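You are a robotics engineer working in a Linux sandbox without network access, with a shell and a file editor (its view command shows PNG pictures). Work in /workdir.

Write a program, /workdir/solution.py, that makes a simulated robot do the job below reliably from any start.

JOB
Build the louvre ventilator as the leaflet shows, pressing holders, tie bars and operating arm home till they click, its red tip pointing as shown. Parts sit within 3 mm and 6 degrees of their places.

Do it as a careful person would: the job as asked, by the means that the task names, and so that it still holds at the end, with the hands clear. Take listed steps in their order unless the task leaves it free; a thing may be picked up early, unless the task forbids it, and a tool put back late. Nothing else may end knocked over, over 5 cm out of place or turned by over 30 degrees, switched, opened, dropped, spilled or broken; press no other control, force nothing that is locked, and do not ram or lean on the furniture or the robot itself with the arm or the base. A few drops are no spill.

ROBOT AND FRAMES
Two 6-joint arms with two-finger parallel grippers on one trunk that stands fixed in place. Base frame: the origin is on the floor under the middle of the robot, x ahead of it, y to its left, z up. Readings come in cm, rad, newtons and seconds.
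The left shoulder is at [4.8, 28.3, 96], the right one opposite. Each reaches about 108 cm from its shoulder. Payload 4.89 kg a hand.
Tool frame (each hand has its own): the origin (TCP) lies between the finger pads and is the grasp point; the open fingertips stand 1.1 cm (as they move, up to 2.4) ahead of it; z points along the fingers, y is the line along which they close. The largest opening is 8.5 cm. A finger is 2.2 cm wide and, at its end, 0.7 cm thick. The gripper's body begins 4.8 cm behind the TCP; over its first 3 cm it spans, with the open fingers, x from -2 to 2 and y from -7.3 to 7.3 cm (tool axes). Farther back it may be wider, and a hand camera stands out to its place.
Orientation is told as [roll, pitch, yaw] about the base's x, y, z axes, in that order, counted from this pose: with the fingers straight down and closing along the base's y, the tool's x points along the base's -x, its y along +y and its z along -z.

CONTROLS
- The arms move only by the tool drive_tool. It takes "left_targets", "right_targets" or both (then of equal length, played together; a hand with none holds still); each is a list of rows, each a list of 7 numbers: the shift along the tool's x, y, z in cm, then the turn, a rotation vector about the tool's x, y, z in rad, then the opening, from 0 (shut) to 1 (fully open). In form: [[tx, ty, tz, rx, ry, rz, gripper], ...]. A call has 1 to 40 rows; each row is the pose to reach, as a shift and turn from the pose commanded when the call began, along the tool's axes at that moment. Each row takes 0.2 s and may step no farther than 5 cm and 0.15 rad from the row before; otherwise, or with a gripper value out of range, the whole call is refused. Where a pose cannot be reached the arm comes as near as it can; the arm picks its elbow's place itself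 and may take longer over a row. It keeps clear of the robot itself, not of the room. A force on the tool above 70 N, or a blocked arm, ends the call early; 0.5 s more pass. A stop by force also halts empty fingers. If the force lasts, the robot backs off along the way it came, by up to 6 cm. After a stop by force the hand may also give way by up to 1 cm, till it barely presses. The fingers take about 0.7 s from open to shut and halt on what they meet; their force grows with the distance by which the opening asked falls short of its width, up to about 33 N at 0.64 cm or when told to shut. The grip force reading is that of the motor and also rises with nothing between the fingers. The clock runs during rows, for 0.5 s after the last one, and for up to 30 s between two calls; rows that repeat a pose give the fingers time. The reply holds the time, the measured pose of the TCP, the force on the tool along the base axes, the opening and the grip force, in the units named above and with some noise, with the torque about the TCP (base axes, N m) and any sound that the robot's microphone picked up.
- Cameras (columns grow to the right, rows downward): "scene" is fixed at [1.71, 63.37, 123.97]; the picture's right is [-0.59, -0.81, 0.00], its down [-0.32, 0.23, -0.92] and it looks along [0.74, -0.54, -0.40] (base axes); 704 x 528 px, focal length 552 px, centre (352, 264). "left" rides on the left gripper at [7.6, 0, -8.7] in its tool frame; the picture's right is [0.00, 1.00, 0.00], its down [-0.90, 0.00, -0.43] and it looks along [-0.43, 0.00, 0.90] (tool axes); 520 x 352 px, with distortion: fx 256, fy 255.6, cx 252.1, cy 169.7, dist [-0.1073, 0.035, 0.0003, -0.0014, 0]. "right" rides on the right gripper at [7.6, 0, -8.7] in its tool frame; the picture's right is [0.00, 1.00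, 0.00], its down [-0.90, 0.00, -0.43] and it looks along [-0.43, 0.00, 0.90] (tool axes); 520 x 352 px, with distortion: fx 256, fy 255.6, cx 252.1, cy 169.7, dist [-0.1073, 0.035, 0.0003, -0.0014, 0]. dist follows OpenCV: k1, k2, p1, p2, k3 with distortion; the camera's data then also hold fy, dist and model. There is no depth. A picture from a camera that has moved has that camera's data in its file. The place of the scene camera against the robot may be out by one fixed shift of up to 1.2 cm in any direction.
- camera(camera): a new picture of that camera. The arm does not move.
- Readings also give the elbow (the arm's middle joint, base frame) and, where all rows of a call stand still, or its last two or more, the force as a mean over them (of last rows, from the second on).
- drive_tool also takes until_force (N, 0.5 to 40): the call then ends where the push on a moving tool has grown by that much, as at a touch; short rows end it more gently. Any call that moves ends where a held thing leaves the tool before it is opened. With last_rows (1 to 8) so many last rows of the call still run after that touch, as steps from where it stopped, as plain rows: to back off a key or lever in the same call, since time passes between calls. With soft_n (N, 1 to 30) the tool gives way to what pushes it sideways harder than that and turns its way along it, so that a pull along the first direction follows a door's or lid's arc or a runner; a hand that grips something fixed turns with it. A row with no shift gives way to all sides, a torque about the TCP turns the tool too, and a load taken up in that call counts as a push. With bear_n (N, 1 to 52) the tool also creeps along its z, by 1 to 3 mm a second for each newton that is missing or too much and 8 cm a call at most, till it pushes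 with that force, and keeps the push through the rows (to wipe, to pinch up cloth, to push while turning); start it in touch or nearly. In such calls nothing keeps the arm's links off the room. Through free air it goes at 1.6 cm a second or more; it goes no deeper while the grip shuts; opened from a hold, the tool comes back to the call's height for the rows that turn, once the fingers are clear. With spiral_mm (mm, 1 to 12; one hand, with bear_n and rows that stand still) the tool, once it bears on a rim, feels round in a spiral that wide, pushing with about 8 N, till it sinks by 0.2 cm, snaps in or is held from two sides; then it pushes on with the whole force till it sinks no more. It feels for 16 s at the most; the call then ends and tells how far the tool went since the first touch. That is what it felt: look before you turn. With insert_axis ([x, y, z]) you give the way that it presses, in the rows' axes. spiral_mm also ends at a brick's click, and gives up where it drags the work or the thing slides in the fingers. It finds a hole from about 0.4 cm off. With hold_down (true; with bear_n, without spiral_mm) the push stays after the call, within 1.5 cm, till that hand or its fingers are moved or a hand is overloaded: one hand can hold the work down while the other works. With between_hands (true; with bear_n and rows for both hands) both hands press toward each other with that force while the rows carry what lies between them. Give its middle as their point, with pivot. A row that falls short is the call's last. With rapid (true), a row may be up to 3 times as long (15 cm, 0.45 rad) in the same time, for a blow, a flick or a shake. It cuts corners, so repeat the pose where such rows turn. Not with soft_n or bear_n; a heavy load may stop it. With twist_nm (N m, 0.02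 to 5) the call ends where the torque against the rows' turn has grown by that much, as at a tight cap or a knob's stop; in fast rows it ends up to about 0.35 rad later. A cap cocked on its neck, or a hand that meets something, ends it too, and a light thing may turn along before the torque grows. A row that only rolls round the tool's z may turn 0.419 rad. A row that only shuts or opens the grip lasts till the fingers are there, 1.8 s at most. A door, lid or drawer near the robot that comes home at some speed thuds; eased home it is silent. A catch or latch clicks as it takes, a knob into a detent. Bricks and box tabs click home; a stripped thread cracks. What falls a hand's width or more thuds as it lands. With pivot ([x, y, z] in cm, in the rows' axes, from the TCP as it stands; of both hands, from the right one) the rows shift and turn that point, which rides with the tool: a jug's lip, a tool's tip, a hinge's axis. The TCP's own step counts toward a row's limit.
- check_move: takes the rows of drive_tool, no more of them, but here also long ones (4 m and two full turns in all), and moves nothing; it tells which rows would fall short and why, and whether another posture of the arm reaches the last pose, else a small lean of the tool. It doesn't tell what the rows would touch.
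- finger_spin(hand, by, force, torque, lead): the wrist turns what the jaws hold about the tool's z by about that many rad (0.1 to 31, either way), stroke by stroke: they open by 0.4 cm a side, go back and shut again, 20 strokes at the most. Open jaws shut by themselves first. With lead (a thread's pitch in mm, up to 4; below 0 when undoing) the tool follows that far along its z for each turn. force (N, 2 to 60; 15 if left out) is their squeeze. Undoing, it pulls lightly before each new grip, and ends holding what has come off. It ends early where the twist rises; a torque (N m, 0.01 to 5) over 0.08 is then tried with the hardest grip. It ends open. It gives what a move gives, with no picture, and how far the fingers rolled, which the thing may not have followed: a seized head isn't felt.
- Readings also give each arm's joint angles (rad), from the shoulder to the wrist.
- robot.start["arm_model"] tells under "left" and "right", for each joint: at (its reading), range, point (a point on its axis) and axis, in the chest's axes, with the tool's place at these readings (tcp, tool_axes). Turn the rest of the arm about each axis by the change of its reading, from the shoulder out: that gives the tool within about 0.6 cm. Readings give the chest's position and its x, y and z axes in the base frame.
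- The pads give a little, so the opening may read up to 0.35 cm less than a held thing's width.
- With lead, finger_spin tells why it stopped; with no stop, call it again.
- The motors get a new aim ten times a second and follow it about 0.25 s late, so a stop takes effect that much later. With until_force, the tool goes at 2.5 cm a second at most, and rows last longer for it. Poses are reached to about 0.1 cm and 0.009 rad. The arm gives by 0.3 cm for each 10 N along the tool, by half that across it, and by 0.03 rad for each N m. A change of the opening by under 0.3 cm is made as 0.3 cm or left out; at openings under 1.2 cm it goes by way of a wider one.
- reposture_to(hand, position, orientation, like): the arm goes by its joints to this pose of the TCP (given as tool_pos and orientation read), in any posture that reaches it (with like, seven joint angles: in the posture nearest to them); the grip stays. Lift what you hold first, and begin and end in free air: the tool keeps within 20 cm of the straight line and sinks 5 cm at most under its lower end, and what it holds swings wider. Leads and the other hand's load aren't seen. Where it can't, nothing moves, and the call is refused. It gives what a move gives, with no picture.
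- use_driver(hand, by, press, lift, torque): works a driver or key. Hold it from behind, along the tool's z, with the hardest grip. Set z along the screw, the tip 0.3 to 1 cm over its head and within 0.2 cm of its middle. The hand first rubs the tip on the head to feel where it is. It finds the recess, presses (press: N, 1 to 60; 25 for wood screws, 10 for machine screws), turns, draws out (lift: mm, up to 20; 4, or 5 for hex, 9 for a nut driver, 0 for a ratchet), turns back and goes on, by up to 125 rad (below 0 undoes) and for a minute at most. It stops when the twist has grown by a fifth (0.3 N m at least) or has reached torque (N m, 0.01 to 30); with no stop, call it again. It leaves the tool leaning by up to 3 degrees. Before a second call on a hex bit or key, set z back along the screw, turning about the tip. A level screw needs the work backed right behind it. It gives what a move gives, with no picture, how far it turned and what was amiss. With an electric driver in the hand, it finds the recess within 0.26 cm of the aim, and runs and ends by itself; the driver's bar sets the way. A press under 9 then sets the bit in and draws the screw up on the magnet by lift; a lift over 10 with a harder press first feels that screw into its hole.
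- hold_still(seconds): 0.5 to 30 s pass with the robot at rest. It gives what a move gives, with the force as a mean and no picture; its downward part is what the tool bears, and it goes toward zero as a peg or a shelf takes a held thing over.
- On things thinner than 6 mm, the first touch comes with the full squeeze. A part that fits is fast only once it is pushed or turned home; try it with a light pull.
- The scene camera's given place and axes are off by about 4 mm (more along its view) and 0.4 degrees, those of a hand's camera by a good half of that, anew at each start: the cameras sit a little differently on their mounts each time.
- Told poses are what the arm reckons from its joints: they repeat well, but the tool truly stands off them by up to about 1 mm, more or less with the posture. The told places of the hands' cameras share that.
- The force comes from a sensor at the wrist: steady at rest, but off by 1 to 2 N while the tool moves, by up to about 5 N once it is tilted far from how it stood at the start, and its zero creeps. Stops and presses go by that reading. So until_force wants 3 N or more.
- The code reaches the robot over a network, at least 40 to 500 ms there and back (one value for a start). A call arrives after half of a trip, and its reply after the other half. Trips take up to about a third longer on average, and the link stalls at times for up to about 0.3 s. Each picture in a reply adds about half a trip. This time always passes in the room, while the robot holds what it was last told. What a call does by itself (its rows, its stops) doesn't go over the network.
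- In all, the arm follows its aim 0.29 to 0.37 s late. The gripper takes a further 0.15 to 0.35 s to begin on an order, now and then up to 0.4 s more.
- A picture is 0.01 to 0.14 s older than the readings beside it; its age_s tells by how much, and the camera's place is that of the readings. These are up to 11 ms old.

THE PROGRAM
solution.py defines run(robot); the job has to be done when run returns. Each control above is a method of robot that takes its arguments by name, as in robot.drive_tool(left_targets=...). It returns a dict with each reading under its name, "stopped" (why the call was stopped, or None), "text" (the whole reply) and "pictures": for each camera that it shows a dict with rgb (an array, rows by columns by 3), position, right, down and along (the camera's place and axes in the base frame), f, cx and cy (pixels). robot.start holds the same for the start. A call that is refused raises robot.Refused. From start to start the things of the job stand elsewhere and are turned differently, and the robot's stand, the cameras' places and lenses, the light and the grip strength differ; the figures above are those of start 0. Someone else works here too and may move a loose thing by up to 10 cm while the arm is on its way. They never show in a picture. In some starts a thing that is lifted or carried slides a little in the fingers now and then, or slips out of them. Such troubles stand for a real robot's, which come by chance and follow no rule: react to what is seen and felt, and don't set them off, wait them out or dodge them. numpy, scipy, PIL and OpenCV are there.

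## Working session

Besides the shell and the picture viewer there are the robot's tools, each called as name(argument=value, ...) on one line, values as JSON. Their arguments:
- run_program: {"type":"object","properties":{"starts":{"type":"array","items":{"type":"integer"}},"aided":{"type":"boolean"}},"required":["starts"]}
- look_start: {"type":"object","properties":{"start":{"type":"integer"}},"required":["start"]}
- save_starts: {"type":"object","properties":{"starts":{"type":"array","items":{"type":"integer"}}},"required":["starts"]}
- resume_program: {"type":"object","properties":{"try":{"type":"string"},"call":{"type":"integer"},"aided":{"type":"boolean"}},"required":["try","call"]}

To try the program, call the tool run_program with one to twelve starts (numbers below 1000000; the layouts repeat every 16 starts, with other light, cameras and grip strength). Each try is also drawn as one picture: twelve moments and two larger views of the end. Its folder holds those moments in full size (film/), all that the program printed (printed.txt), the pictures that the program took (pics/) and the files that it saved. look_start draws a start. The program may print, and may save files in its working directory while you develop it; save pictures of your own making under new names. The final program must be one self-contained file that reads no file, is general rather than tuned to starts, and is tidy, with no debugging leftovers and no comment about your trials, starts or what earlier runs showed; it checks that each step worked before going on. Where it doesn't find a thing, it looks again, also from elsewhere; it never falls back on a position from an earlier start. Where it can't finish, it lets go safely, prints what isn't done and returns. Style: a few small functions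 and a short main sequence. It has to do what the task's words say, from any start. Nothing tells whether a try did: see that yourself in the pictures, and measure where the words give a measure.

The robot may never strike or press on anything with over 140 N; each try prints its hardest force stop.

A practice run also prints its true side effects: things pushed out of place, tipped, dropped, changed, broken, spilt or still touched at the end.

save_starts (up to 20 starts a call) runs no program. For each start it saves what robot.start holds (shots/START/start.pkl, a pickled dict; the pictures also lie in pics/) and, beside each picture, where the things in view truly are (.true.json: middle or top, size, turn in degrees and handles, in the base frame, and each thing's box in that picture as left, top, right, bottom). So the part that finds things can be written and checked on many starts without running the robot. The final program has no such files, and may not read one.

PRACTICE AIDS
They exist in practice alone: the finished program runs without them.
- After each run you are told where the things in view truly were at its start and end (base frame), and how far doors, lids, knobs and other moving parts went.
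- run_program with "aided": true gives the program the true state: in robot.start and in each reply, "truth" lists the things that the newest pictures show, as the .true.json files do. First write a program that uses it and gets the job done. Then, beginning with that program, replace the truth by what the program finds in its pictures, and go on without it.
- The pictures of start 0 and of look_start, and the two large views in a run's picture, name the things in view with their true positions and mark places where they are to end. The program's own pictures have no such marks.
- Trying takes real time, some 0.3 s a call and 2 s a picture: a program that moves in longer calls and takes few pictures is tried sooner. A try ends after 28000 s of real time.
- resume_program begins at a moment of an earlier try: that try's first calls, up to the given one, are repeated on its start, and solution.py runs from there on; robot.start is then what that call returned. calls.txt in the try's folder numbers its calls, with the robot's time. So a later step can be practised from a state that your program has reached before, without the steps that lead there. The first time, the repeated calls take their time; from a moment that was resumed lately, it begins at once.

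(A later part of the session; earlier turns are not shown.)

View /workdir/view/a.png

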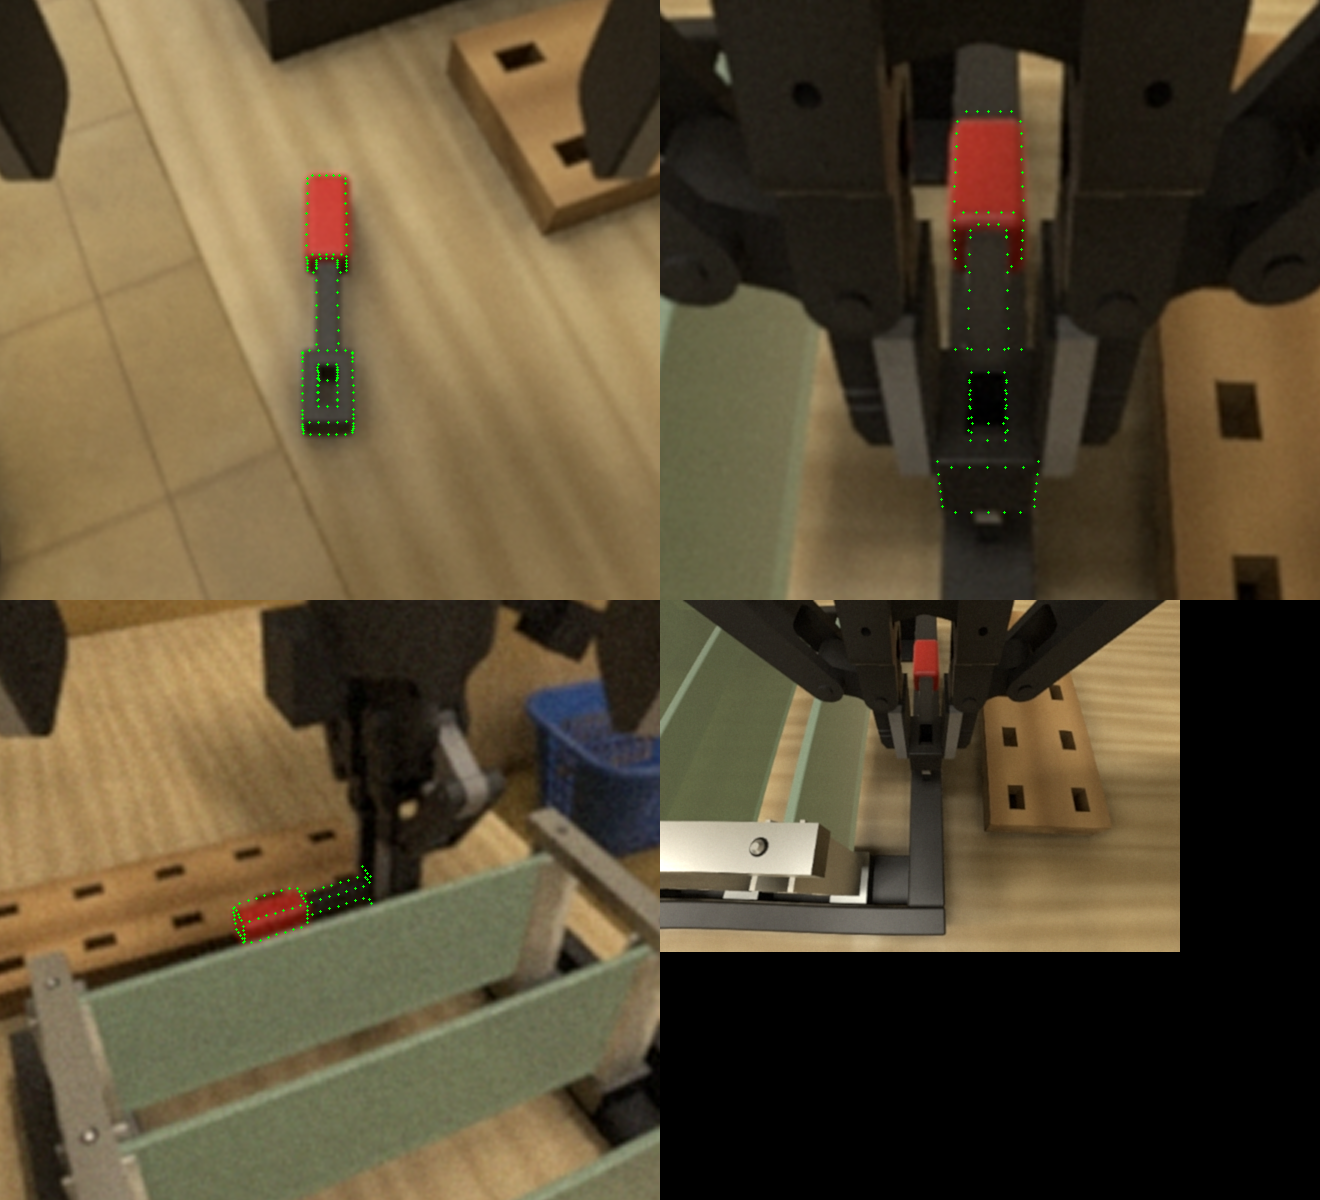

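```bash
cd /workdir && ls && ls dev runs && wc -l src/* && cat src/1_shapes.py src/2_vision.py
```

```text
dev
pics
runs
shots
solution.py
src
start0
view
dev:
__pycache__
base.py
build.sh
calL0.pkl
chroma.py
core.py
data
fit_frame.py
fit_frame2.py
fit_frame3.py
fit_more.py
fit_rest.py
fit_slat.py
frame0.pkl
frame1.pkl
frame2.pkl
frame3.pkl
frames.pkl
geo.py
grab.py
mock.py
pr.sh
replay.py
show.py
survey.py
t1.py
t2.py
t3.py
t4.py
t5.py
t6.py
t7.py
tail.py
tools.py
tr.sh
traced.py

runs:
002_start0
003_start0
004_start0
005_start0
006_start0
007_start0
008_start0
009_start0
010_start1
010_start2
010_start3
010_start4
010_start5
010_start6
010_start7
010_start8
011_start9
012_start1
012_start13
012_start15
012_start3
012_start6
012_start7
013_start1
014_start1
015_start1
016_start1
017_start1
018_start1
019_start1
  201 src/1_shapes.py
  286 src/2_vision.py
  142 src/3_arms.py
  215 src/4_bench.py
  334 src/5_work.py
 1178 total
"""Builds the louvre ventilator: holders, slats, tie bars and operating arm, in the leaflet's order.

Every thing is a known set of boxes. It is found by matching the edges of those boxes to the
pictures of the hand cameras, and it is looked at again just before it is taken or fitted.
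Lengths are in cm, angles in rad, forces in N; a pose is a 4 x 4 matrix in the base frame.
"""
import collections
import functools
import itertools

import cv2
import numpy as np
from numpy.linalg import inv, norm
from scipy import ndimage, optimize
from scipy.spatial.transform import Rotation

TABLE = 74.0
PITCH = 6.7          # from socket to socket along a row
ROW = 11.3           # from the middle of the frame to a row of sockets
FULL_OPENING = 8.5


# ---------------------------------------------------------------- poses

def pose(position=(0, 0, 0), turn=(0, 0, 0)):
    matrix = np.eye(4)
    matrix[:3, :3] = Rotation.from_rotvec(turn).as_matrix()
    matrix[:3, 3] = position
    return matrix


def shift(x=0.0, y=0.0, z=0.0):
    return pose((x, y, z))


def roll(angle):
    return pose(turn=(angle, 0, 0))


def pitch(angle):
    return pose(turn=(0, angle, 0))


def yaw(angle):
    return pose(turn=(0, 0, angle))


def carry(matrix, points):
    return np.asarray(points, float) @ matrix[:3, :3].T + matrix[:3, 3]


def turn_of(matrix):
    return Rotation.from_matrix(matrix[:3, :3]).as_rotvec()


def unit(vectors):
    return vectors / (norm(vectors, axis=-1, keepdims=True) + 1e-12)


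# ---------------------------------------------------------------- shapes

def box(half_x, half_y, bottom, top, x=0.0, y=0.0):
    return [(x - half_x, y - half_y, bottom), (x + half_x, y + half_y, top)]


def tube(outer, inner, bottom, top, x=0.0, y=0.0):
    """Four walls round an upright rectangular hole; outer and inner are half sizes."""
    thick, middle = np.subtract(outer, inner) / 2, np.add(outer, inner) / 2
    return [wall for side in (1, -1) for wall in (
        box(thick[0], outer[1], bottom, top, x + side * middle[0], y),
        box(inner[0], thick[1], bottom, top, x, y + side * middle[1]))]


class Shape:
    """A solid made of boxes, with points along its edges and on the faces that show its paint."""

    def __init__(self, name, boxes, paints=(), holes=(), bevelled=box(0, 0, 0, 0)):
        self.name, self.paints = name, paints
        self.low, self.high = np.array(boxes, float).transpose(1, 0, 2)
        edges = [edge for corners in zip(self.low, self.high) for edge in self.box_edges(*corners)]
        points, tangents = (np.vstack(column) for column in zip(*edges))
        corner = self.is_corner(points, tangents) & ~((points > bevelled[0]) & (points < bevelled[1])).all(1)
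        rims = [self.hole_edge(*hole) for hole in holes]
        self.points = np.vstack([points[corner]] + [rim[0] for rim in rims])
        self.tangents = np.vstack([tangents[corner]] + [rim[1] for rim in rims])

    @staticmethod
    def box_edges(low, high):
        for axis, *ends in itertools.product(range(3), (low, high), (low, high)):
            length = high[axis] - low[axis]
            count = int(3.5 * np.sqrt(length)) + 1
            points = np.empty((count, 3))
            points[:, axis] = low[axis] + length * (np.arange(count) + 0.8) / (count + 0.6)
            for other, end in zip(((axis + 1) % 3, (axis + 2) % 3), ends):
                points[:, other] = end[other]
            yield points, np.tile(np.eye(3)[axis], (count, 1))

    @staticmethod
    def hole_edge(middle, radius):
        angles = np.linspace(0, 2 * np.pi, 12, endpoint=False)
        outward = np.c_[np.cos(angles), np.sin(angles), 0 * angles]
        return middle + radius * outward, np.cross((0, 0, 1), outward)

    def is_corner(self, points, tangents):
        """Tells true edges from seams: one or three of the four quarters round them are solid."""
        first, second = np.roll(tangents, 1, 1), np.roll(tangents, 2, 1)
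        solid = sum(self.distances(points + 0.01 * (a * first + b * second)) == 0
                    for a, b in itertools.product((1, -1), repeat=2))
        return solid % 2 == 1

    def distances(self, points):
        beyond = np.maximum(self.low - points[:, None], points[:, None] - self.high)
        return norm(np.maximum(beyond, 0), axis=2).min(1)


SOCKETS = [(row * ROW, k * PITCH) for row in (1, -1) for k in (2, 1, 0, -1, -2)]
TAB = (-5.0, -18.0)

FRAME = Shape('frame', [
    *tube((14.27, 18.97), (12.92, 17.03), 0, 3.55),
    *(box(1.61, 17.03, 0, 0.3, x=side * 11.31) for side in (1, -1)),
    *(wall for place in SOCKETS for wall in tube((1.49, 1.11), (0.84, 0.48), 0.3, 2.2, *place)),
    box(0.6, 0.25, 3.55, 4.8, *TAB)], paints=[('dark', 0), ('dark', 1), ('dark', 2), ('dark', 3)])
HOLDER = Shape('holder', [
    box(0.8, 0.45, 0, 1.6), box(1.1, 0.69, 1.6, 2.0), box(0.2, 0.25, 2.0, 9.9),
    box(1.1, 0.22, 2.0, 9.72, y=0.47), box(1.1, 0.22, 2.0, 9.72, y=-0.47), box(0.17, 0.17, 9.9, 10.9)],
    paints=[('grey', 3), ('grey', 4)], bevelled=box(1.2, 0.68, 9.2, 9.95))
SLAT = Shape('slat', [box(11.0, 0.2, 0, 7.6)], paints=[('green', 0)])
BAR = Shape('tie bar', [box(15.0, 0.7, 0, 1.0)], paints=[('grey', 0)],
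            holes=[((k * PITCH, 0, z), 0.25) for k in range(-2, 3) for z in (0.0, 1.0)])
LEVER = Shape('operating arm', [
    box(1.6, 0.68, 0, 1.4, x=6.3), box(1.76, 0.36, 0.3, 1.1, x=2.94),
    *tube((1.18, 0.79), (0.68, 0.31), 0, 1.5)], paints=[('red', 0), ('dark', 1), ('dark', 3)])
BLOCK = Shape('block', [box(12.0, 4.2, 0, 2.1)], paints=[('brown', 0)])
RACK = Shape('rack', [box(0.9, 9.45, 0, 2.9, x=side * 7.0) for side in (1, -1)])


def fingertip(opening):
    """How far the fingertips stand ahead of the TCP."""
    return np.sqrt(5.75 ** 2 - (opening / 2 - 0.57) ** 2) - 3.3


@functools.lru_cache(maxsize=None)
def gripper_shape(opening):
    tip, half = fingertip(opening), opening / 2
    fingers = [link for side in (1, -1) for link in (
        box(1.1, 0.37, tip - 3.75, tip, y=side * (half + 0.37)),
        box(0.8, 0.6, tip - 3.75, tip - 1.9, y=side * (half + 0.8)),
        box(1.4, 0.9, tip - 4.15, tip - 3.75, y=side * (half + 0.9)),
        box(1.4, 1.25, tip - 4.6, tip - 4.15, y=side * (half + 1.25)),
        box(1.95, 1.3 + 0.15 * half, tip - 5.6, tip - 4.6, y=side * (1.8 + 0.85 * half)),
        box(1.95, 1.85 + 0.14 * half, tip - 6.6, tip - 5.6, y=side * (2.35 + 0.59 * half)),
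        box(1.95, 2.0 + half / 8, -9.5, tip - 6.6, y=side * (half * 0.125 + 4.3)))]
    return Shape('gripper', [*fingers, box(3.6, 3.9, -19.0, -7.0), box(2.0, 1.8, -11.5, -7.6, x=7.9)])


class Thing:
    """A shape somewhere in the room; it moves with its base (a thing or a hand), if it has one."""

    def __init__(self, shape, where, base=None):
        self.shape = shape
        self.put(where, base)

    def put(self, where, base):
        self.base = base
        self.local = where if base is None else inv(base.pose) @ where

    @property
    def pose(self):
        return self.local if self.base is None else self.base.pose @ self.local

    @property
    def outline(self):
        return carry(self.pose, self.shape.points)

    @property
    def middle(self):
        return carry(self.pose, (self.shape.low.min(0) + self.shape.high.max(0)) / 2)

    def distance(self, points, limit):
        """The least distance from the points to this thing, or the limit if that is less."""
        points = carry(inv(self.pose), points)
        low, high = self.shape.low.min(0) - limit, self.shape.high.max(0) + limit
        points = points[((points > low) & (points < high)).all(1)]
        return min(limit, self.shape.distances(points).min()) if len(points) else limit

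    def gap(self, other, limit):
        return min(self.distance(other.outline, limit), other.distance(self.outline, limit))

    def hides(self, points, eye, margin=-0.01):
        """Which of the points this thing, grown by the margin, hides from the eye."""
        back = inv(self.pose)
        points = carry(back, points)
        sight = (carry(back, eye) - points + 1e-9)[:, None]
        first = (self.shape.low - margin - points[:, None]) / sight
        second = (self.shape.high + margin - points[:, None]) / sight
        enter, leave = np.minimum(first, second).max(2), np.maximum(first, second).min(2)
        before_lens = 1 - 2.5 / norm(sight, axis=2)
        return (np.minimum(leave, before_lens) > np.maximum(enter, 0)).any(1)


# ---------------------------------------------------------------- vision

FINE = 0.25          # pixels between the samples across an edge
CELL = 0.35          # cm between the places that a search tries
WORK_AREA = (50.0, 122.0, -72.0, 66.0)

# Where each paint begins and is full, in log brightness, red-green and green-blue against the table.
PAINTS = {'dark': (0, -0.45, -0.85), 'grey': (2, -0.03, -0.12), 'green': (1, -0.08, -0.16),
          'brown': (1, 0.02, 0.08), 'red': (1, 0.35, 0.7)}


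class Picture:
    """One picture of a hand camera, with the grippers as they stood when it was taken."""

    def __init__(self, data, arm, grippers):
        self.arm, self.grippers = arm, grippers
        self.rgb = np.asarray(data['rgb'], np.float32)
        self.focal = np.array([data['f'], data.get('fy', data['f'])])
        self.centre = np.array([data['cx'], data['cy']])
        self.lens = np.array(data.get('dist', np.zeros(5)), float)
        axes = np.array([data['right'], data['down'], data['along']], float).T
        self.told = pose(data['position'], Rotation.from_matrix(axes).as_rotvec())
        self.channels = self.rgb @ np.float32([[0.33, 0.8, 0], [0.34, -0.8, 0.8], [0.33, 0, -0.8]])
        grain = np.median(norm(np.diff(self.channels, axis=1), axis=2))
        self.faint = max(2.5, 0.9 * grain)

    @property
    def pose(self):
        return self.told @ self.arm.mount

    def project(self, points, mount=None):
        camera = self.pose if mount is None else self.told @ mount
        seen = carry(inv(camera), points)
        x, y = (np.clip(seen[..., k] / np.maximum(seen[..., 2], 0.5), -1.6, 1.6) for k in (0, 1))
        k1, k2, p1, p2, k3 = self.lens
        square = x * x + y * y
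        radial = 1 + square * (k1 + square * (k2 + square * k3))
        return self.centre + self.focal * np.stack([
            x * radial + 2 * p1 * x * y + p2 * (square + 2 * x * x),
            y * radial + 2 * p2 * x * y + p1 * (square + 2 * y * y)], -1)

    def shows(self, points, things=()):
        """Which of the points lie in the picture, hidden neither by a gripper nor by the things."""
        pixels, eye = self.project(points), self.pose[:3, 3]
        shown = ((pixels > 4) & (pixels < np.array(self.rgb.shape[1::-1]) - 5)).all(1)
        shown &= (points - eye) @ self.pose[:3, 2] > 3
        for thing in (*self.grippers, *things):
            shown[shown] = ~thing.hides(points[shown], eye, 0.1 if thing in self.grippers else -0.01)
        return shown

    def edge_strength(self, pixels, normals, reach):
        """Offsets along each normal, and how clearly an edge peaks at each of them (0 to 1)."""
        offsets = FINE * np.arange(-round(reach / FINE) - 3, round(reach / FINE) + 4)
        lines = pixels[:, None] + offsets[:, None] * normals[:, None]
        along = normals[:, None, ::-1] * (1, -1)
        values = sum(sample(self.channels, lines + k * along, cv2.INTER_CUBIC) for k in (-1, 0, 1)) / 3
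        slope = norm(values[:, 4:] - values[:, :-4], axis=2)
        before, here, after = slope[:, :-2], slope[:, 1:-1], slope[:, 2:]
        peak = (here >= before) & (here > after)
        vertex = 0.5 * (before - after) / np.minimum(before - 2 * here + after, -1e-6)
        return offsets[3:-3] + FINE * vertex * peak, peak * here ** 2 / (here ** 2 + (2 * self.faint) ** 2)

    def tints(self):
        """Log brightness, red-green and green-blue of each pixel, less those of the table."""
        red, green, blue = np.log(cv2.GaussianBlur(self.rgb, (0, 0), 0.7) + 6).transpose(2, 0, 1)
        tints = np.dstack([(red + green + blue) / 3, red - green, green - blue])
        table = grid((62, 105, -55, 55), 1.5, TABLE).reshape(-1, 3)
        table = table[self.shows(table)]
        on_table = sample(tints, self.project(table)[None])[0] if len(table) > 50 else tints.reshape(-1, 3)
        return tints - np.median(on_table[on_table[:, 0] >= np.median(on_table[:, 0])], axis=0)

    def paint(self, name):
        channel, none, full = PAINTS[name]
        amount = np.clip((self.tints[..., channel] - none) / (full - none), 0, 1)
        return amount if name in ('dark', 'red') else amount * (1 - self.paint('dark'))


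def sample(image, pixels, method=cv2.INTER_LINEAR):
    return cv2.remap(image, pixels.astype(np.float32), None, method, borderMode=cv2.BORDER_REPLICATE)


def grid(area, step, height):
    x, y = np.meshgrid(np.arange(area[0], area[1], step), np.arange(area[2], area[3], step), indexing='ij')
    return np.dstack([x, y, np.full_like(x, height, float)])


class Fit:
    """The pose near a thing's present one at which its edges best match the pictures.

    spread tells how far it may be off along and about its own axes, or those of the pose axes
    (0: not at all); members are the things that move with it, scene those that may hide it.
    support (0 to 1) tells how well the edges match, count how many points on them are in view.
    """

    def __init__(self, thing, pictures, scene, spread, members=(), axes=None):
        self.start = thing.pose if axes is None else axes
        self.pose = thing.pose
        self.free = np.flatnonzero(spread)
        self.spread = np.array(spread, float)[self.free]
        self.values = np.zeros(len(self.free))
        self.views = [view for view in (self.view(picture, [thing, *members], scene) for picture in pictures)
                      if len(view[1]) >= 6]
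        self.count = sum(len(points) for _, points, _ in self.views)
        self.support = self.weakest = 0.0
        if self.count:
            self.pivot = np.vstack([points for _, points, _ in self.views]).mean(0) * (axes is None)
            outcomes = []
            for self.values in self.sweep():
                for reach in (2.5, 1.5, 1.0):
                    self.refine(reach)
                outcomes.append((self.support - 0.01 * norm(self.values / self.spread), self.values))
            self.values = max(outcomes, key=lambda outcome: outcome[0])[1]
            self.refine(1.0)
            self.pose = self.pose_at(self.values) @ inv(self.start) @ self.pose

    def view(self, picture, things, scene):
        """The edge points that the picture shows and their directions, in the axes of the fit."""
        points = np.vstack([thing.outline for thing in things])
        tangents = np.vstack([thing.shape.tangents @ thing.pose[:3, :3].T for thing in things])
        end_on = np.abs((unit(points - picture.pose[:3, 3]) * tangents).sum(1)) > 0.96
        shown = picture.shows(points, {*things, *scene}) & ~end_on
        return picture, carry(inv(self.start), points[shown]), tangents[shown] @ self.start[:3, :3]

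    def pose_at(self, values):
        full = np.zeros(6)
        full[self.free] = values
        return self.start @ pose(self.pivot + full[:3], full[3:]) @ pose(-self.pivot)

    def across_edges(self):
        """For each picture: the points' pixels, their normals, and their travel per free value."""
        here = self.pose_at(self.values)
        for picture, points, tangents in self.views:
            pixels = picture.project(carry(here, points))
            along = unit(picture.project(carry(here, points + 0.02 * tangents)) - pixels)
            normals = along[:, ::-1] * (1, -1)
            travel = [((picture.project(carry(self.pose_at(self.values + step), points)) - pixels) * normals).sum(1)
                      for step in 1e-4 * np.eye(len(self.free))]
            yield picture, pixels, normals, np.array(travel).T / 1e-4

    def sweep(self):
        """Values worth refining: the present ones, and the best on a grid of the three that tell most."""
        views = list(self.across_edges())
        travel = np.vstack([view[3] for view in views])
        spans = np.percentile(np.abs(travel), 85, axis=0) * self.spread
        swept = np.argsort(-spans)[:3]
        steps = np.clip(np.ceil(spans[swept] / 0.9), 1, 14).astype(int)
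        tries = np.array(list(itertools.product(*(np.linspace(-1, 1, 2 * n + 1) for n in steps))))
        reach = min(45, np.ceil(spans[swept].sum()) + 2)
        strength = np.vstack([picture.edge_strength(pixels, normals, reach)[1] for picture, pixels, normals, _ in views])
        some = np.random.default_rng(0).permutation(len(travel))[:600]
        width = max(1.3, 1.4 * (spans[swept] / steps).max()) / FINE
        hill = (np.arange(-int(width), int(width) + 1) / width) ** 2
        strength = ndimage.grey_dilation(strength[some], structure=-hill[None]).astype(np.float32)
        strength[:, [0, -1]] = strength.mean()
        moves = (tries * self.spread[swept] / FINE).astype(np.float32) @ travel[some][:, swept].T.astype(np.float32)
        columns = np.clip(moves + strength.shape[1] / 2, 0, strength.shape[1] - 1).astype(np.int16)
        scores = strength[np.arange(len(some)), columns].mean(1).reshape(2 * steps + 1)
        peaks = np.flatnonzero(scores == ndimage.maximum_filter(scores, 3))
        peaks = peaks[np.argsort(-scores.flat[peaks])[:4]]
        starts = np.zeros((len(peaks) + 1, len(self.free)))
        starts[1:, swept] = tries[peaks] * self.spread[swept]
        return starts

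    def refine(self, reach):
        """Pairs each point with the clearest edge within reach and solves for the free values."""
        self.matches, rows = [], []
        for (picture, pixels, normals, travel), view in zip(self.across_edges(), self.views):
            offsets, strength = picture.edge_strength(pixels, normals, 1.5 * reach)
            best = np.arange(len(pixels)), (strength * np.exp(-0.5 * (offsets / reach) ** 2)).argmax(1)
            self.matches.append((picture, view[1], pixels + offsets[best][:, None] * normals, normals, strength[best]))
            rows.append(np.c_[travel, offsets[best], strength[best]])
        travel, offsets, strength = np.split(np.vstack(rows), [-2, -1], axis=1)
        step, prior = np.zeros((len(self.free), 1)), np.diag(4 / self.spread ** 2)
        for _ in range(6):
            weighted = travel * strength / (1 + ((offsets - travel @ step) / (0.4 * reach)) ** 2)
            step = np.linalg.solve(weighted.T @ travel + prior, weighted.T @ offsets - prior @ self.values[:, None])
        self.values = self.values + step[:, 0]
        matched = strength * np.exp(-0.5 * ((offsets - travel @ step) / 0.6) ** 2)
        telling = np.abs(travel) + 0.02 * np.abs(travel).mean(0) + 1e-9
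        self.support = float(matched.mean())
        self.weakest = float(((matched * telling).sum(0) / telling.sum(0)).min())


def calibrate(arm, frame, pictures, scene):
    """Finds how the camera truly sits on the hand from its views of the frame; places the frame."""
    fits = [Fit(frame, [picture], scene, (1.2, 1.2, 0.4, 0.012, 0.012, 0.03)) for picture in pictures]
    matches = [fit.matches[0] for fit in fits if fit.count > 150 and fit.support > 0.3]

    def placed(values):
        return frame.pose @ pose((*values[:2], 0), (0, 0, values[2])), pose(values[3:6], values[6:])

    def misses(values):
        where, mount = placed(values)
        return np.concatenate([((picture.project(carry(where, points), mount) - pixels) * normals).sum(1) * strength
                               for picture, points, pixels, normals, strength in matches]
                              + [values[3:] / np.repeat((1.0, 0.02), 3)])

    if len(matches) < 3:
        return False
    where, arm.mount = placed(optimize.least_squares(misses, np.zeros(9), loss='cauchy', f_scale=0.4, x_scale='jac').x)
    frame.put(where, None)
    return True


def plan_view(pictures, area, height, layer):
    """A layer of the pictures as seen from straight above at that height, averaged over them."""
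    places = grid(area, CELL, height)
    total, weight = 0, 0.3
    for picture in pictures:
        few = places[::4, ::4]
        shown = picture.shows(few.reshape(-1, 3)).reshape(few.shape[:2])
        shown = ndimage.binary_erosion(shown, border_value=1).repeat(4, 0).repeat(4, 1)
        shown = shown[:places.shape[0], :places.shape[1]] * (45 / norm(places - picture.pose[:3, 3], axis=2)) ** 2
        total, weight = total + shown * layer(picture, picture.project(places)), weight + shown
    return total / weight


def edge_layer(picture, pixels):
    """Edges as complex numbers: twice the angle of their normal, and their clearness as size."""
    above = sample(cv2.GaussianBlur(picture.channels, (0, 0), 0.6), pixels)
    slope = (np.gradient(above, axis=0) + 1j * np.gradient(above, axis=1))
    edges = (slope ** 2).sum(2) / ((np.abs(slope) ** 2).sum(2) + (2.5 * picture.faint) ** 2)
    return ndimage.gaussian_filter(edges, 0.6)


def paint_map(pictures, area, height, name):
    """Where a paint shows at that height; wide stretches of grey are paper, not parts."""
    amount = plan_view(pictures, area, height, lambda picture, pixels: sample(picture.paint(name), pixels))
    return amount - ndimage.grey_opening(ndimage.gaussian_filter(amount, 1), 11).clip(0, amount) * (name == 'grey')


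def probes(things):
    """Places about the base frame's origin where the things show an edge or a paint from above."""
    edges, paints = {}, {}
    for thing in things:
        shape, outline = thing.shape, thing.outline
        tangents = np.abs(shape.tangents @ thing.pose[:3, :3].T)
        upper = ~thing.hides(outline + (0, 0, 0.05), thing.middle + (0, 0, 1e4), 0.02)
        upper &= tangents[:, :2].max(1) > 0.99
        for point, tangent in zip(outline[upper], tangents[upper]):
            edges.setdefault((round(2 * point[2]) / 2, -1 if tangent[0] > 0.5 else 1), []).append(point[:2])
        for paint, index in shape.paints:
            low, high = np.sort(carry(thing.pose, [shape.low[index], shape.high[index]]), axis=0)
            inset = np.minimum(0.5, 0.4 * (high - low))
            sides = np.linspace(low + inset, high - inset, 4)
            paints.setdefault((round(2 * high[2]) / 2, paint), []).extend(itertools.product(*sides.T[:2]))
    most = max(len(points) for points in edges.values())
    return {key: points[::1 + most // 50] for key, points in edges.items() if len(points) > 0.2 * most}, {
        key: points[::1 + len(points) // 110 * 2] for key, points in paints.items()}


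def summed(layer, places, heading):
    """For every cell, the sum of the layer over the places about it, turned by the heading."""
    cells = np.rint(np.array(places) @ yaw(heading)[:2, :2].T / CELL).astype(int)
    rim = np.abs(cells).max()
    padded, total = np.pad(layer.astype(np.float32), rim), np.zeros(layer.shape, np.float32)
    for row, column in cells + rim:
        total += padded[row:row + layer.shape[0], column:column + layer.shape[1]]
    return total


def search(thing, members, pictures, area, rest, count):
    """The likeliest poses in the area for the thing, lying on the table in its rest pose."""
    before = thing.pose, thing.base
    thing.put(shift(z=TABLE) @ rest, None)
    edges, paints = probes([thing, *members])
    radius = norm(np.vstack([part.outline for part in (thing, *members)])[:, :2], axis=1).max()
    thing.put(*before)
    edge_maps = {height: plan_view(pictures, area, height, edge_layer) for height in {key[0] for key in edges}}
    paint_maps = {key: paint_map(pictures, area, *key) for key in paints}
    whole_turn = thing.shape in (LEVER, HOLDER)
    headings = np.arange(0, np.pi * (1 + whole_turn), min(0.12, 0.55 / radius))
    best = chosen = 0
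    for heading in headings:
        edge = sum(summed(sign * (edge_maps[height] * np.exp(-2j * heading)).real, places, heading)
                   for (height, sign), places in edges.items()) / sum(map(len, edges.values()))
        paint = [summed(paint_maps[key], places, heading) / len(places) for key, places in paints.items()]
        score = (0.1 + np.maximum(edge, 0)) * np.prod(paint, axis=0)
        best, chosen = np.maximum(best, score), np.where(score > best, heading, chosen)
    peaks = np.argwhere((best == ndimage.maximum_filter(best, 9)) & (best > 0.002))
    peaks = sorted(map(tuple, peaks), key=lambda cell: -best[cell])[:count]
    places = grid(area, CELL, TABLE)
    return [shift(*places[cell]) @ yaw(chosen[cell]) @ rest for cell in peaks]
```

```bash
cd /workdir && cat src/3_arms.py src/4_bench.py
```

```text
# ---------------------------------------------------------------- arms

DOWN = pitch(np.pi)                      # fingers straight down, camera on the robot's side
CAMERA = shift(7.6, 0, -8.7) @ pitch(-0.4453)
REACH = 80.6                             # shoulder to wrist, a little short of the stretched arm
ROLL_LIMIT = 2.98
LINK_RADII = np.array([4.5, 7.5, 3.0, 5.5, 7.0, 7.0, 7.0, 6.0, 6.0, 6.0, 7.5, 7.5])


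class Trouble(Exception):
    """A step did not work."""


class Moved(Trouble):
    """A thing is no longer where it was."""

    def __init__(self, thing):
        super().__init__(f'the {thing.shape.name} is not where it was')
        self.thing = thing


def between(start, goal, fraction):
    step = inv(start) @ goal
    return start @ pose(fraction * step[:3, 3], fraction * turn_of(step))


def subdivided(start, poses, stride=4.0):
    """The way from start through the poses, in steps that one row may take."""
    way = []
    for goal in poses:
        step = inv(start) @ goal
        count = int(max(norm(step[:3, 3]) / stride, norm(turn_of(step)) / 0.125)) + 1
        way += [between(start, goal, k / count) for k in range(1, count + 1)]
        start = goal
    return way


def sweep(start, goal, long_way):
    """Poses from start to goal that turn about the vertical, so that what is held stays upright."""
    relative = goal @ inv(start)
    *_, z, w = Rotation.from_matrix(relative[:3, :3]).as_quat(canonical=True)
    spin = 2 * np.arctan2(z, w)
    rest = turn_of(yaw(-spin) @ relative)
    spin -= long_way * np.copysign(2 * np.pi, spin)
    offset = goal[:3, 3] - start[:3, 3]
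    count = int(max(norm(offset) / 3.6, (abs(spin) + norm(rest)) / 0.115)) + 1
    return [pose(start[:3, 3] + t * offset) @ yaw(t * spin) @ pose(turn=t * rest) @ pose(turn=turn_of(start))
            for t in np.linspace(0, 1, count + 1)]


class Arm:
    """One arm: its readings, what it can reach, and its plain moves."""

    def __init__(self, robot, name):
        self.robot, self.name = robot, name
        self.side = 1 if name == 'left' else -1
        self.shoulder = np.add(robot.start['chest position'], (6.0, 42.0 * self.side, 0.0))
        self.parking = shift(52, 52 * self.side, 106) @ DOWN
        self.mount = np.eye(4)
        self.opening = FULL_OPENING
        self.part = None
        self.clicks = 0
        self.read(robot.start)

    def read(self, reply):
        turn = Rotation.from_euler('xyz', reply[f'{self.name}_orientation']).as_rotvec()
        self.pose = pose(reply[f'{self.name}_tool_pos'], turn) @ DOWN
        self.load = np.array([*reply[f'{self.name}_force'], *reply[f'{self.name}_moment']], float)
        self.width = reply[f'{self.name}_gripper_width']
        self.stopped = reply['stopped']
        self.clicks += any(line.startswith('heard') and ('snap' in line or 'click' in line)
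                           for line in reply['text'].splitlines())

    def gripper(self, tool=None, opening=None):
        opening = np.clip(self.width if opening is None else opening, 0, FULL_OPENING)
        return Thing(gripper_shape(round(float(opening), 1)), self.pose if tool is None else tool)

    def posture(self, tool):
        """For a pose of the tool: the reach to spare, the last joint's angle, and points on the arm."""
        tip, ahead = tool[:3, 3], tool[:3, 2]
        third = tip - 24.2 * ahead
        flat = (third - self.shoulder)[:2]
        swing = np.arctan2(flat[1], flat[0]) + self.side * np.arcsin(13.4 / max(norm(flat), 14))
        across = np.array([-np.sin(swing), np.cos(swing), 0])
        link = unit(np.cross(ahead, across))
        second = third - 10 * link
        first = second + 13.4 * self.side * across
        span, outward = norm(first - self.shoulder), unit(first - self.shoulder)
        along = (42.5 ** 2 - 39.2 ** 2 + span ** 2) / (2 * span)
        elbow = self.shoulder + along * outward + np.sqrt(max(42.5 ** 2 - along ** 2, 0)) * np.cross(outward, across)
        points = np.array([tip, tip - 6 * ahead, (tool @ CAMERA)[:3, 3], tip - 15 * ahead, third, second,
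                           *np.linspace(first, elbow, 5), elbow - 13.8 * self.side * across])
        return REACH - span, np.arctan2(tool[:3, 1] @ link, -tool[:3, 0] @ link), points

    def spare(self, tool):
        """The reach to spare at a pose; below zero if the arm or its last joint cannot get there."""
        spare, angle, _ = self.posture(tool)
        return min(spare, 20 * (ROLL_LIMIT - abs(angle)), 40 * (0.9 - abs(tool[1, 2])))

    def within_reach(self, tool):
        """The pose, drawn level toward the shoulder as far as needed to reach it."""
        for _ in range(3):
            inward = unit((self.shoulder - tool[:3, 3]) * (1, 1, 0))
            tool = pose(inward * 1.1 * max(0, 0.3 - self.posture(tool)[0])) @ tool
        return tool

    def gap(self, tool, other, other_tool=None):
        """The room between this arm, with its tool at that pose, and the other arm."""
        mine, theirs = self.posture(tool)[2], other.posture(other.pose if other_tool is None else other_tool)[2]
        return (norm(mine[:, None] - theirs, axis=2) - LINK_RADII[:, None] - LINK_RADII).min()

    def drive(self, poses, hold=2, stride=4.0, **options):
        """Moves the tool through the poses and stays for some rows; false if it was stopped."""
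        way = subdivided(self.pose, poses, stride)
        way += way[-1:] * hold
        while way:
            steps = [inv(self.pose) @ goal for goal in way[:40]]
            steps = list(itertools.takewhile(lambda step: norm(turn_of(step)) < 1.5, steps))
            rows = [[*map(float, (*step[:3, 3], *turn_of(step))), self.opening / FULL_OPENING] for step in steps]
            self.read(self.robot.drive_tool(**{f'{self.name}_targets': rows}, **options))
            if self.stopped:
                return False
            way = subdivided(self.pose, way[len(steps):], stride + 0.5)
        return True

    def settle(self, goal, points=((0, 0, 0),), tolerance=0.05, tries=4):
        """Moves to the goal, and again until the points (in the tool's axes) are as near as asked."""
        for _ in range(tries):
            if not self.drive([goal]):
                raise Trouble(f'the {self.name} arm was stopped: {self.stopped}')
            if norm((carry(self.pose, points) - carry(goal, points)) * (1, 1, 0.4), axis=1).max() < tolerance:
                return

    def set_opening(self, opening):
        self.opening = opening
        self.drive([self.pose])

    def rise(self, height):
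        """Straight up as far as the arm reaches, then drawn in toward the shoulder."""
        return self.drive([self.within_reach(shift(z=z) @ self.pose) for z in np.linspace(0, height, 4)[1:]], stride=2.5)


# ---------------------------------------------------------------- the bench

ABOVE_ALL = TABLE + 13.0                 # a little over the tallest part
ON_TABLE = (0.8, 0.8, 0, 0, 0, 0.05)     # how far a thing may be off where it was last seen


class Bench:
    """Both arms and everything known to be on the table."""

    def __init__(self, robot):
        self.robot = robot
        self.arms = [Arm(robot, 'left'), Arm(robot, 'right')]
        self.things = []
        self.frame = Thing(FRAME, np.eye(4))
        self.far_limit = np.inf

    def other(self, arm):
        return self.arms[arm is self.arms[0]]

    def members(self, thing):
        return [member for member in self.things if member.base is thing]

    # moving

    def clearance(self, arm, tool, opening=None, things=None, limit=1.5):
        """The room between the arm at that pose, with what it holds, and the things and the table."""
        moving = [arm.gripper(tool, opening)]
        if arm.part:
            moving.append(Thing(arm.part.shape, tool @ arm.part.local))
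        wrist = arm.posture(tool)[2][4:8]
        lowest = min(wrist[:, 2].min() - 7, *(thing.outline[:, 2].min() for thing in moving))
        room = min(limit, lowest - TABLE)
        if lowest < ABOVE_ALL + 0.2:
            for thing in self.things if things is None else things:
                if thing is not arm.part:
                    room = min(room, thing.distance(wrist, limit + 7) - 7, *(thing.gap(body, limit) for body in moving))
        return room

    def drawn_back(self, arm, tool):
        """The pose, drawn toward the robot so that it is in reach and keeps off the leaflet."""
        points = np.vstack([arm.gripper(tool).outline, *([carry(tool @ arm.part.local, arm.part.shape.points)]
                                                         if arm.part else [])])
        excess = (points[:, 0] - self.far_limit - 0.3 * (points[:, 2] - ABOVE_ALL)).max()
        return arm.within_reach(shift(x=-max(0, excess)) @ tool)

    def route(self, arm, goal):
        """Poses that lead to the goal clear of all things."""
        needed = min(0.8, self.clearance(arm, arm.pose) - 0.1, self.clearance(arm, goal) - 0.1)
        for lift, long_way in itertools.product((0, 4, 9, 15), (False, True)):
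            middle = [self.drawn_back(arm, shift(z=lift) @ tool) for tool in sweep(arm.pose, goal, long_way)]
            way = subdivided(arm.pose, [*middle, goal])
            angles = np.array([arm.posture(tool)[1] for tool in (arm.pose, *way)])
            if np.abs(np.diff(angles)).max() < 1 and all(self.clearance(arm, tool) >= needed for tool in way):
                return way
        raise Trouble(f'no clear way for the {arm.name} arm')

    def travel(self, arm, goal):
        """Takes the tool to a pose above the things; the other arm first makes way if need be."""
        way, other = self.route(arm, goal), self.other(arm)
        if min(arm.gap(tool, other) for tool in way) < 2.5:
            self.park(other)
        if not arm.drive(way):
            raise Trouble(f'the {arm.name} arm was stopped: {arm.stopped}')

    def park(self, arm):
        if not arm.drive(self.route(arm, arm.parking)):
            raise Trouble(f'the {arm.name} arm was stopped: {arm.stopped}')

    # looking

    def picture(self, arm):
        data = self.robot.camera(camera=arm.name)['pictures'][arm.name]
        return Picture(data, arm, [hand.gripper() for hand in self.arms])

    def picture_from(self, arm, tool):
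        if not arm.part:
            arm.opening = FULL_OPENING
        self.travel(arm, arm.within_reach(tool))
        return self.picture(arm)

    def overview(self, back=0.0):
        """Pictures of the whole table from high up."""
        return [self.picture_from(arm, shift(x - back, y * arm.side, 110) @ DOWN) for arm in self.arms
                for x, y in ((60, 44), (80, 42), (78, 14), (60, 14))]

    def views_of(self, point, headings):
        """Pictures of a place on the table from several sides, by the arm that is nearer to it."""
        arm = self.arms[int(point[1] < self.frame.middle[1])]
        views = [self.drawn_back(arm, looking_at((*point[:2], TABLE + 3), 34, heading, 0.15)) for heading in headings]
        return [self.picture_from(arm, tool) for tool in views]

    def locate(self, thing, pictures, area=WORK_AREA, rests=(np.eye(4),)):
        """Searches the area for a thing that lies on the table; true if it is there for certain."""
        members = self.members(thing)
        scene = [other for other in self.things if other is not thing and other not in members]
        before, fits = (thing.pose, thing.base), []
        for rest in rests:
            candidates = search(thing, members, pictures, area, rest, 40)
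            free = (where for where in candidates if not overlaps(Thing(thing.shape, where), scene))
            for where in itertools.islice(free, 6):
                thing.put(where, None)
                length = np.ptp(thing.outline, axis=0).max()
                spread = (0.8 + 1.7 * (thing.shape in (BAR, RACK)), 0.8, 0, 0, 0, 1.2 / length)
                fits.append(Fit(thing, pictures, scene, spread, members, axes=where @ inv(rest)))
        best = max(fits, key=lambda fit: fit.support * (fit.count > 40), default=None)
        found = best is not None and best.count > 40 and best.support > SURE[thing.shape]
        thing.put(*((best.pose, None) if found else before))
        if found and thing not in self.things:
            self.things.append(thing)
        return found

    def look_for(self, thing, pictures=(), near=None):
        """Finds a thing in the pictures, else in new ones from about where it was, else anywhere."""
        if pictures and self.locate(thing, pictures):
            return
        if near is not None:
            half = 14 + np.ptp(thing.shape.points, axis=0).max() / 2
            area = (near[0] - half, near[0] + half, near[1] - half, near[1] + half)
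            if self.locate(thing, self.views_of(near, (-0.7, 0, 0.7)), area):
                return
        if not any(self.locate(thing, self.overview(back)) for back in (0, 7)):
            raise Trouble(f'cannot find the {thing.shape.name}')

    def confirm(self, thing, pictures, spread=ON_TABLE, members=()):
        """Corrects where a thing is if the pictures show it about there; false if they do not."""
        fit = Fit(thing, pictures, self.things, spread, members)
        there = fit.count > 25 and fit.weakest > SURE[thing.shape] - 0.12
        if there:
            thing.put(fit.pose, thing.base)
        return there

    def post_watcher(self, arm, part, tools):
        """Sets the other hand where it best sees the part from the side; false if there is no room."""
        watcher, options = self.other(arm), []
        hiding = [thing for thing in self.things if thing is not arm.part] + [part, arm.gripper(tools[-1])]
        for heading, tilt, distance in itertools.product(np.arange(0, 2.1, 0.4), (0.45, 0.65), (25, 30, 36, 44)):
            tool = looking_at(part.middle + (0, 0, 2.5), distance, arm.side * heading, tilt)
            if watcher.spare(tool) > 0 and min(watcher.gap(tool, arm, at) for at in tools) > 3.5:
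                hidden = np.any([thing.hides(part.outline, (tool @ CAMERA)[:3, 3]) for thing in hiding], axis=0)
                broadside = 1.5 - abs(tool[:3, 1] @ tools[-1][:3, 1])
                options.append(((~hidden).mean() * broadside ** 0.5 / distance ** 0.7, tool))
        for _, tool in sorted(options, key=lambda option: -option[0]):
            if self.clearance(watcher, tool) >= 1.2:
                way = self.route(watcher, tool)
                if min(watcher.gap(step, arm) for step in way) > 2:
                    return watcher.drive(way)
        return False

    def check_frame(self, arm):
        """Takes a picture by this hand and corrects by it where the frame is for this hand."""
        picture, members = self.picture(arm), self.members(self.frame)
        kept, turned = (Fit(self.frame, [picture], self.things, spread, members)
                        for spread in ((0.3, 0.3, 0, 0, 0, 0), (1.0, 1.0, 0, 0, 0, 0.04)))
        fit = turned if turned.support > kept.support + 0.03 else kept
        if fit.weakest < SURE[FRAME]:
            raise Moved(self.frame)
        self.frame.put(fit.pose, None)
        return picture

    def side_view(self, watcher):
        """A picture by the watching hand, with its camera placed by the frame that it shows."""
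        picture = self.picture(watcher)
        fit = Fit(self.frame, [picture], self.things, (0.3, 0.3, 0.15, 0.002, 0.002, 0.004), self.members(self.frame))
        if fit.count > 100 and fit.support > SURE[FRAME]:
            picture.told = self.frame.pose @ inv(fit.pose) @ picture.told
        return picture

    def look_at_work(self, arm, watched, check=True):
        own = self.check_frame(arm) if check else self.picture(arm)
        return [own, self.side_view(self.other(arm))] if watched else [own]

    def survey(self):
        """Finds the frame, calibrates both hand cameras on it, and finds all the parts."""
        for arm in self.arms:
            arm.rise(110 - arm.pose[2, 3])
        pictures = self.overview()
        self.look_for(self.frame, pictures)
        self.frame.put(self.frame.pose @ yaw(np.pi * (self.frame.pose[0, 0] < 0)), None)
        self.far_limit = self.frame.middle[0] + 19
        for arm in self.arms:
            self.calibrate_camera(arm)
        block, rack = Thing(BLOCK, np.eye(4)), Thing(RACK, np.eye(4))
        stock = [(block, [Thing(HOLDER, shift(5.0 * k, 2.3 * side, 0.5), block) for k in range(-2, 3) for side in (1, -1)]),
                 (rack, [Thing(SLAT, shift(0, 4.0 * k, 0.8), rack) for k in range(-2, 3)]),
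                 *((Thing(shape, np.eye(4)), []) for shape in (LEVER, BAR, BAR))]
        for thing, members in stock:
            self.things += members
            self.look_for(thing, pictures)

    def calibrate_camera(self, arm):
        views = ((-3, 34, 0, 0), (-4, 30, -1.3, 0), (-6, 29, 0, -0.3), (-6, 29, 1.2, 0), (3, 31, 0, 0.45))
        for _ in range(3):
            pictures = [self.picture_from(arm, looking_at(self.frame.middle + (x, 0, 0), distance, heading * arm.side, tilt))
                        for x, distance, heading, tilt in views]
            if calibrate(arm, self.frame, pictures, self.things):
                return
            self.look_for(self.frame, pictures, self.frame.middle)
        raise Trouble(f'cannot calibrate the {arm.name} camera')


SURE = {FRAME: 0.42, BLOCK: 0.42, RACK: 0.5, BAR: 0.58, LEVER: 0.52, HOLDER: 0.45, SLAT: 0.45}


def looking_at(point, distance, heading, tilt):
    """The pose of a tool, turned and tilted forward so, whose camera has the point in its middle."""
    return pose(point) @ yaw(heading) @ pitch(-tilt) @ DOWN @ pose(turn=turn_of(CAMERA)) @ shift(z=-distance) @ inv(CAMERA)


def overlaps(thing, others):
    """Whether the thing stands in any of the others."""
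    core = (thing.shape.low + thing.shape.high) / 2 + np.linspace(-0.45, 0.45, 25)[:, None, None] * (
        thing.shape.high - thing.shape.low)
    return any(other.distance(carry(thing.pose, core.reshape(-1, 3)), 0.1) == 0 for other in others)
```

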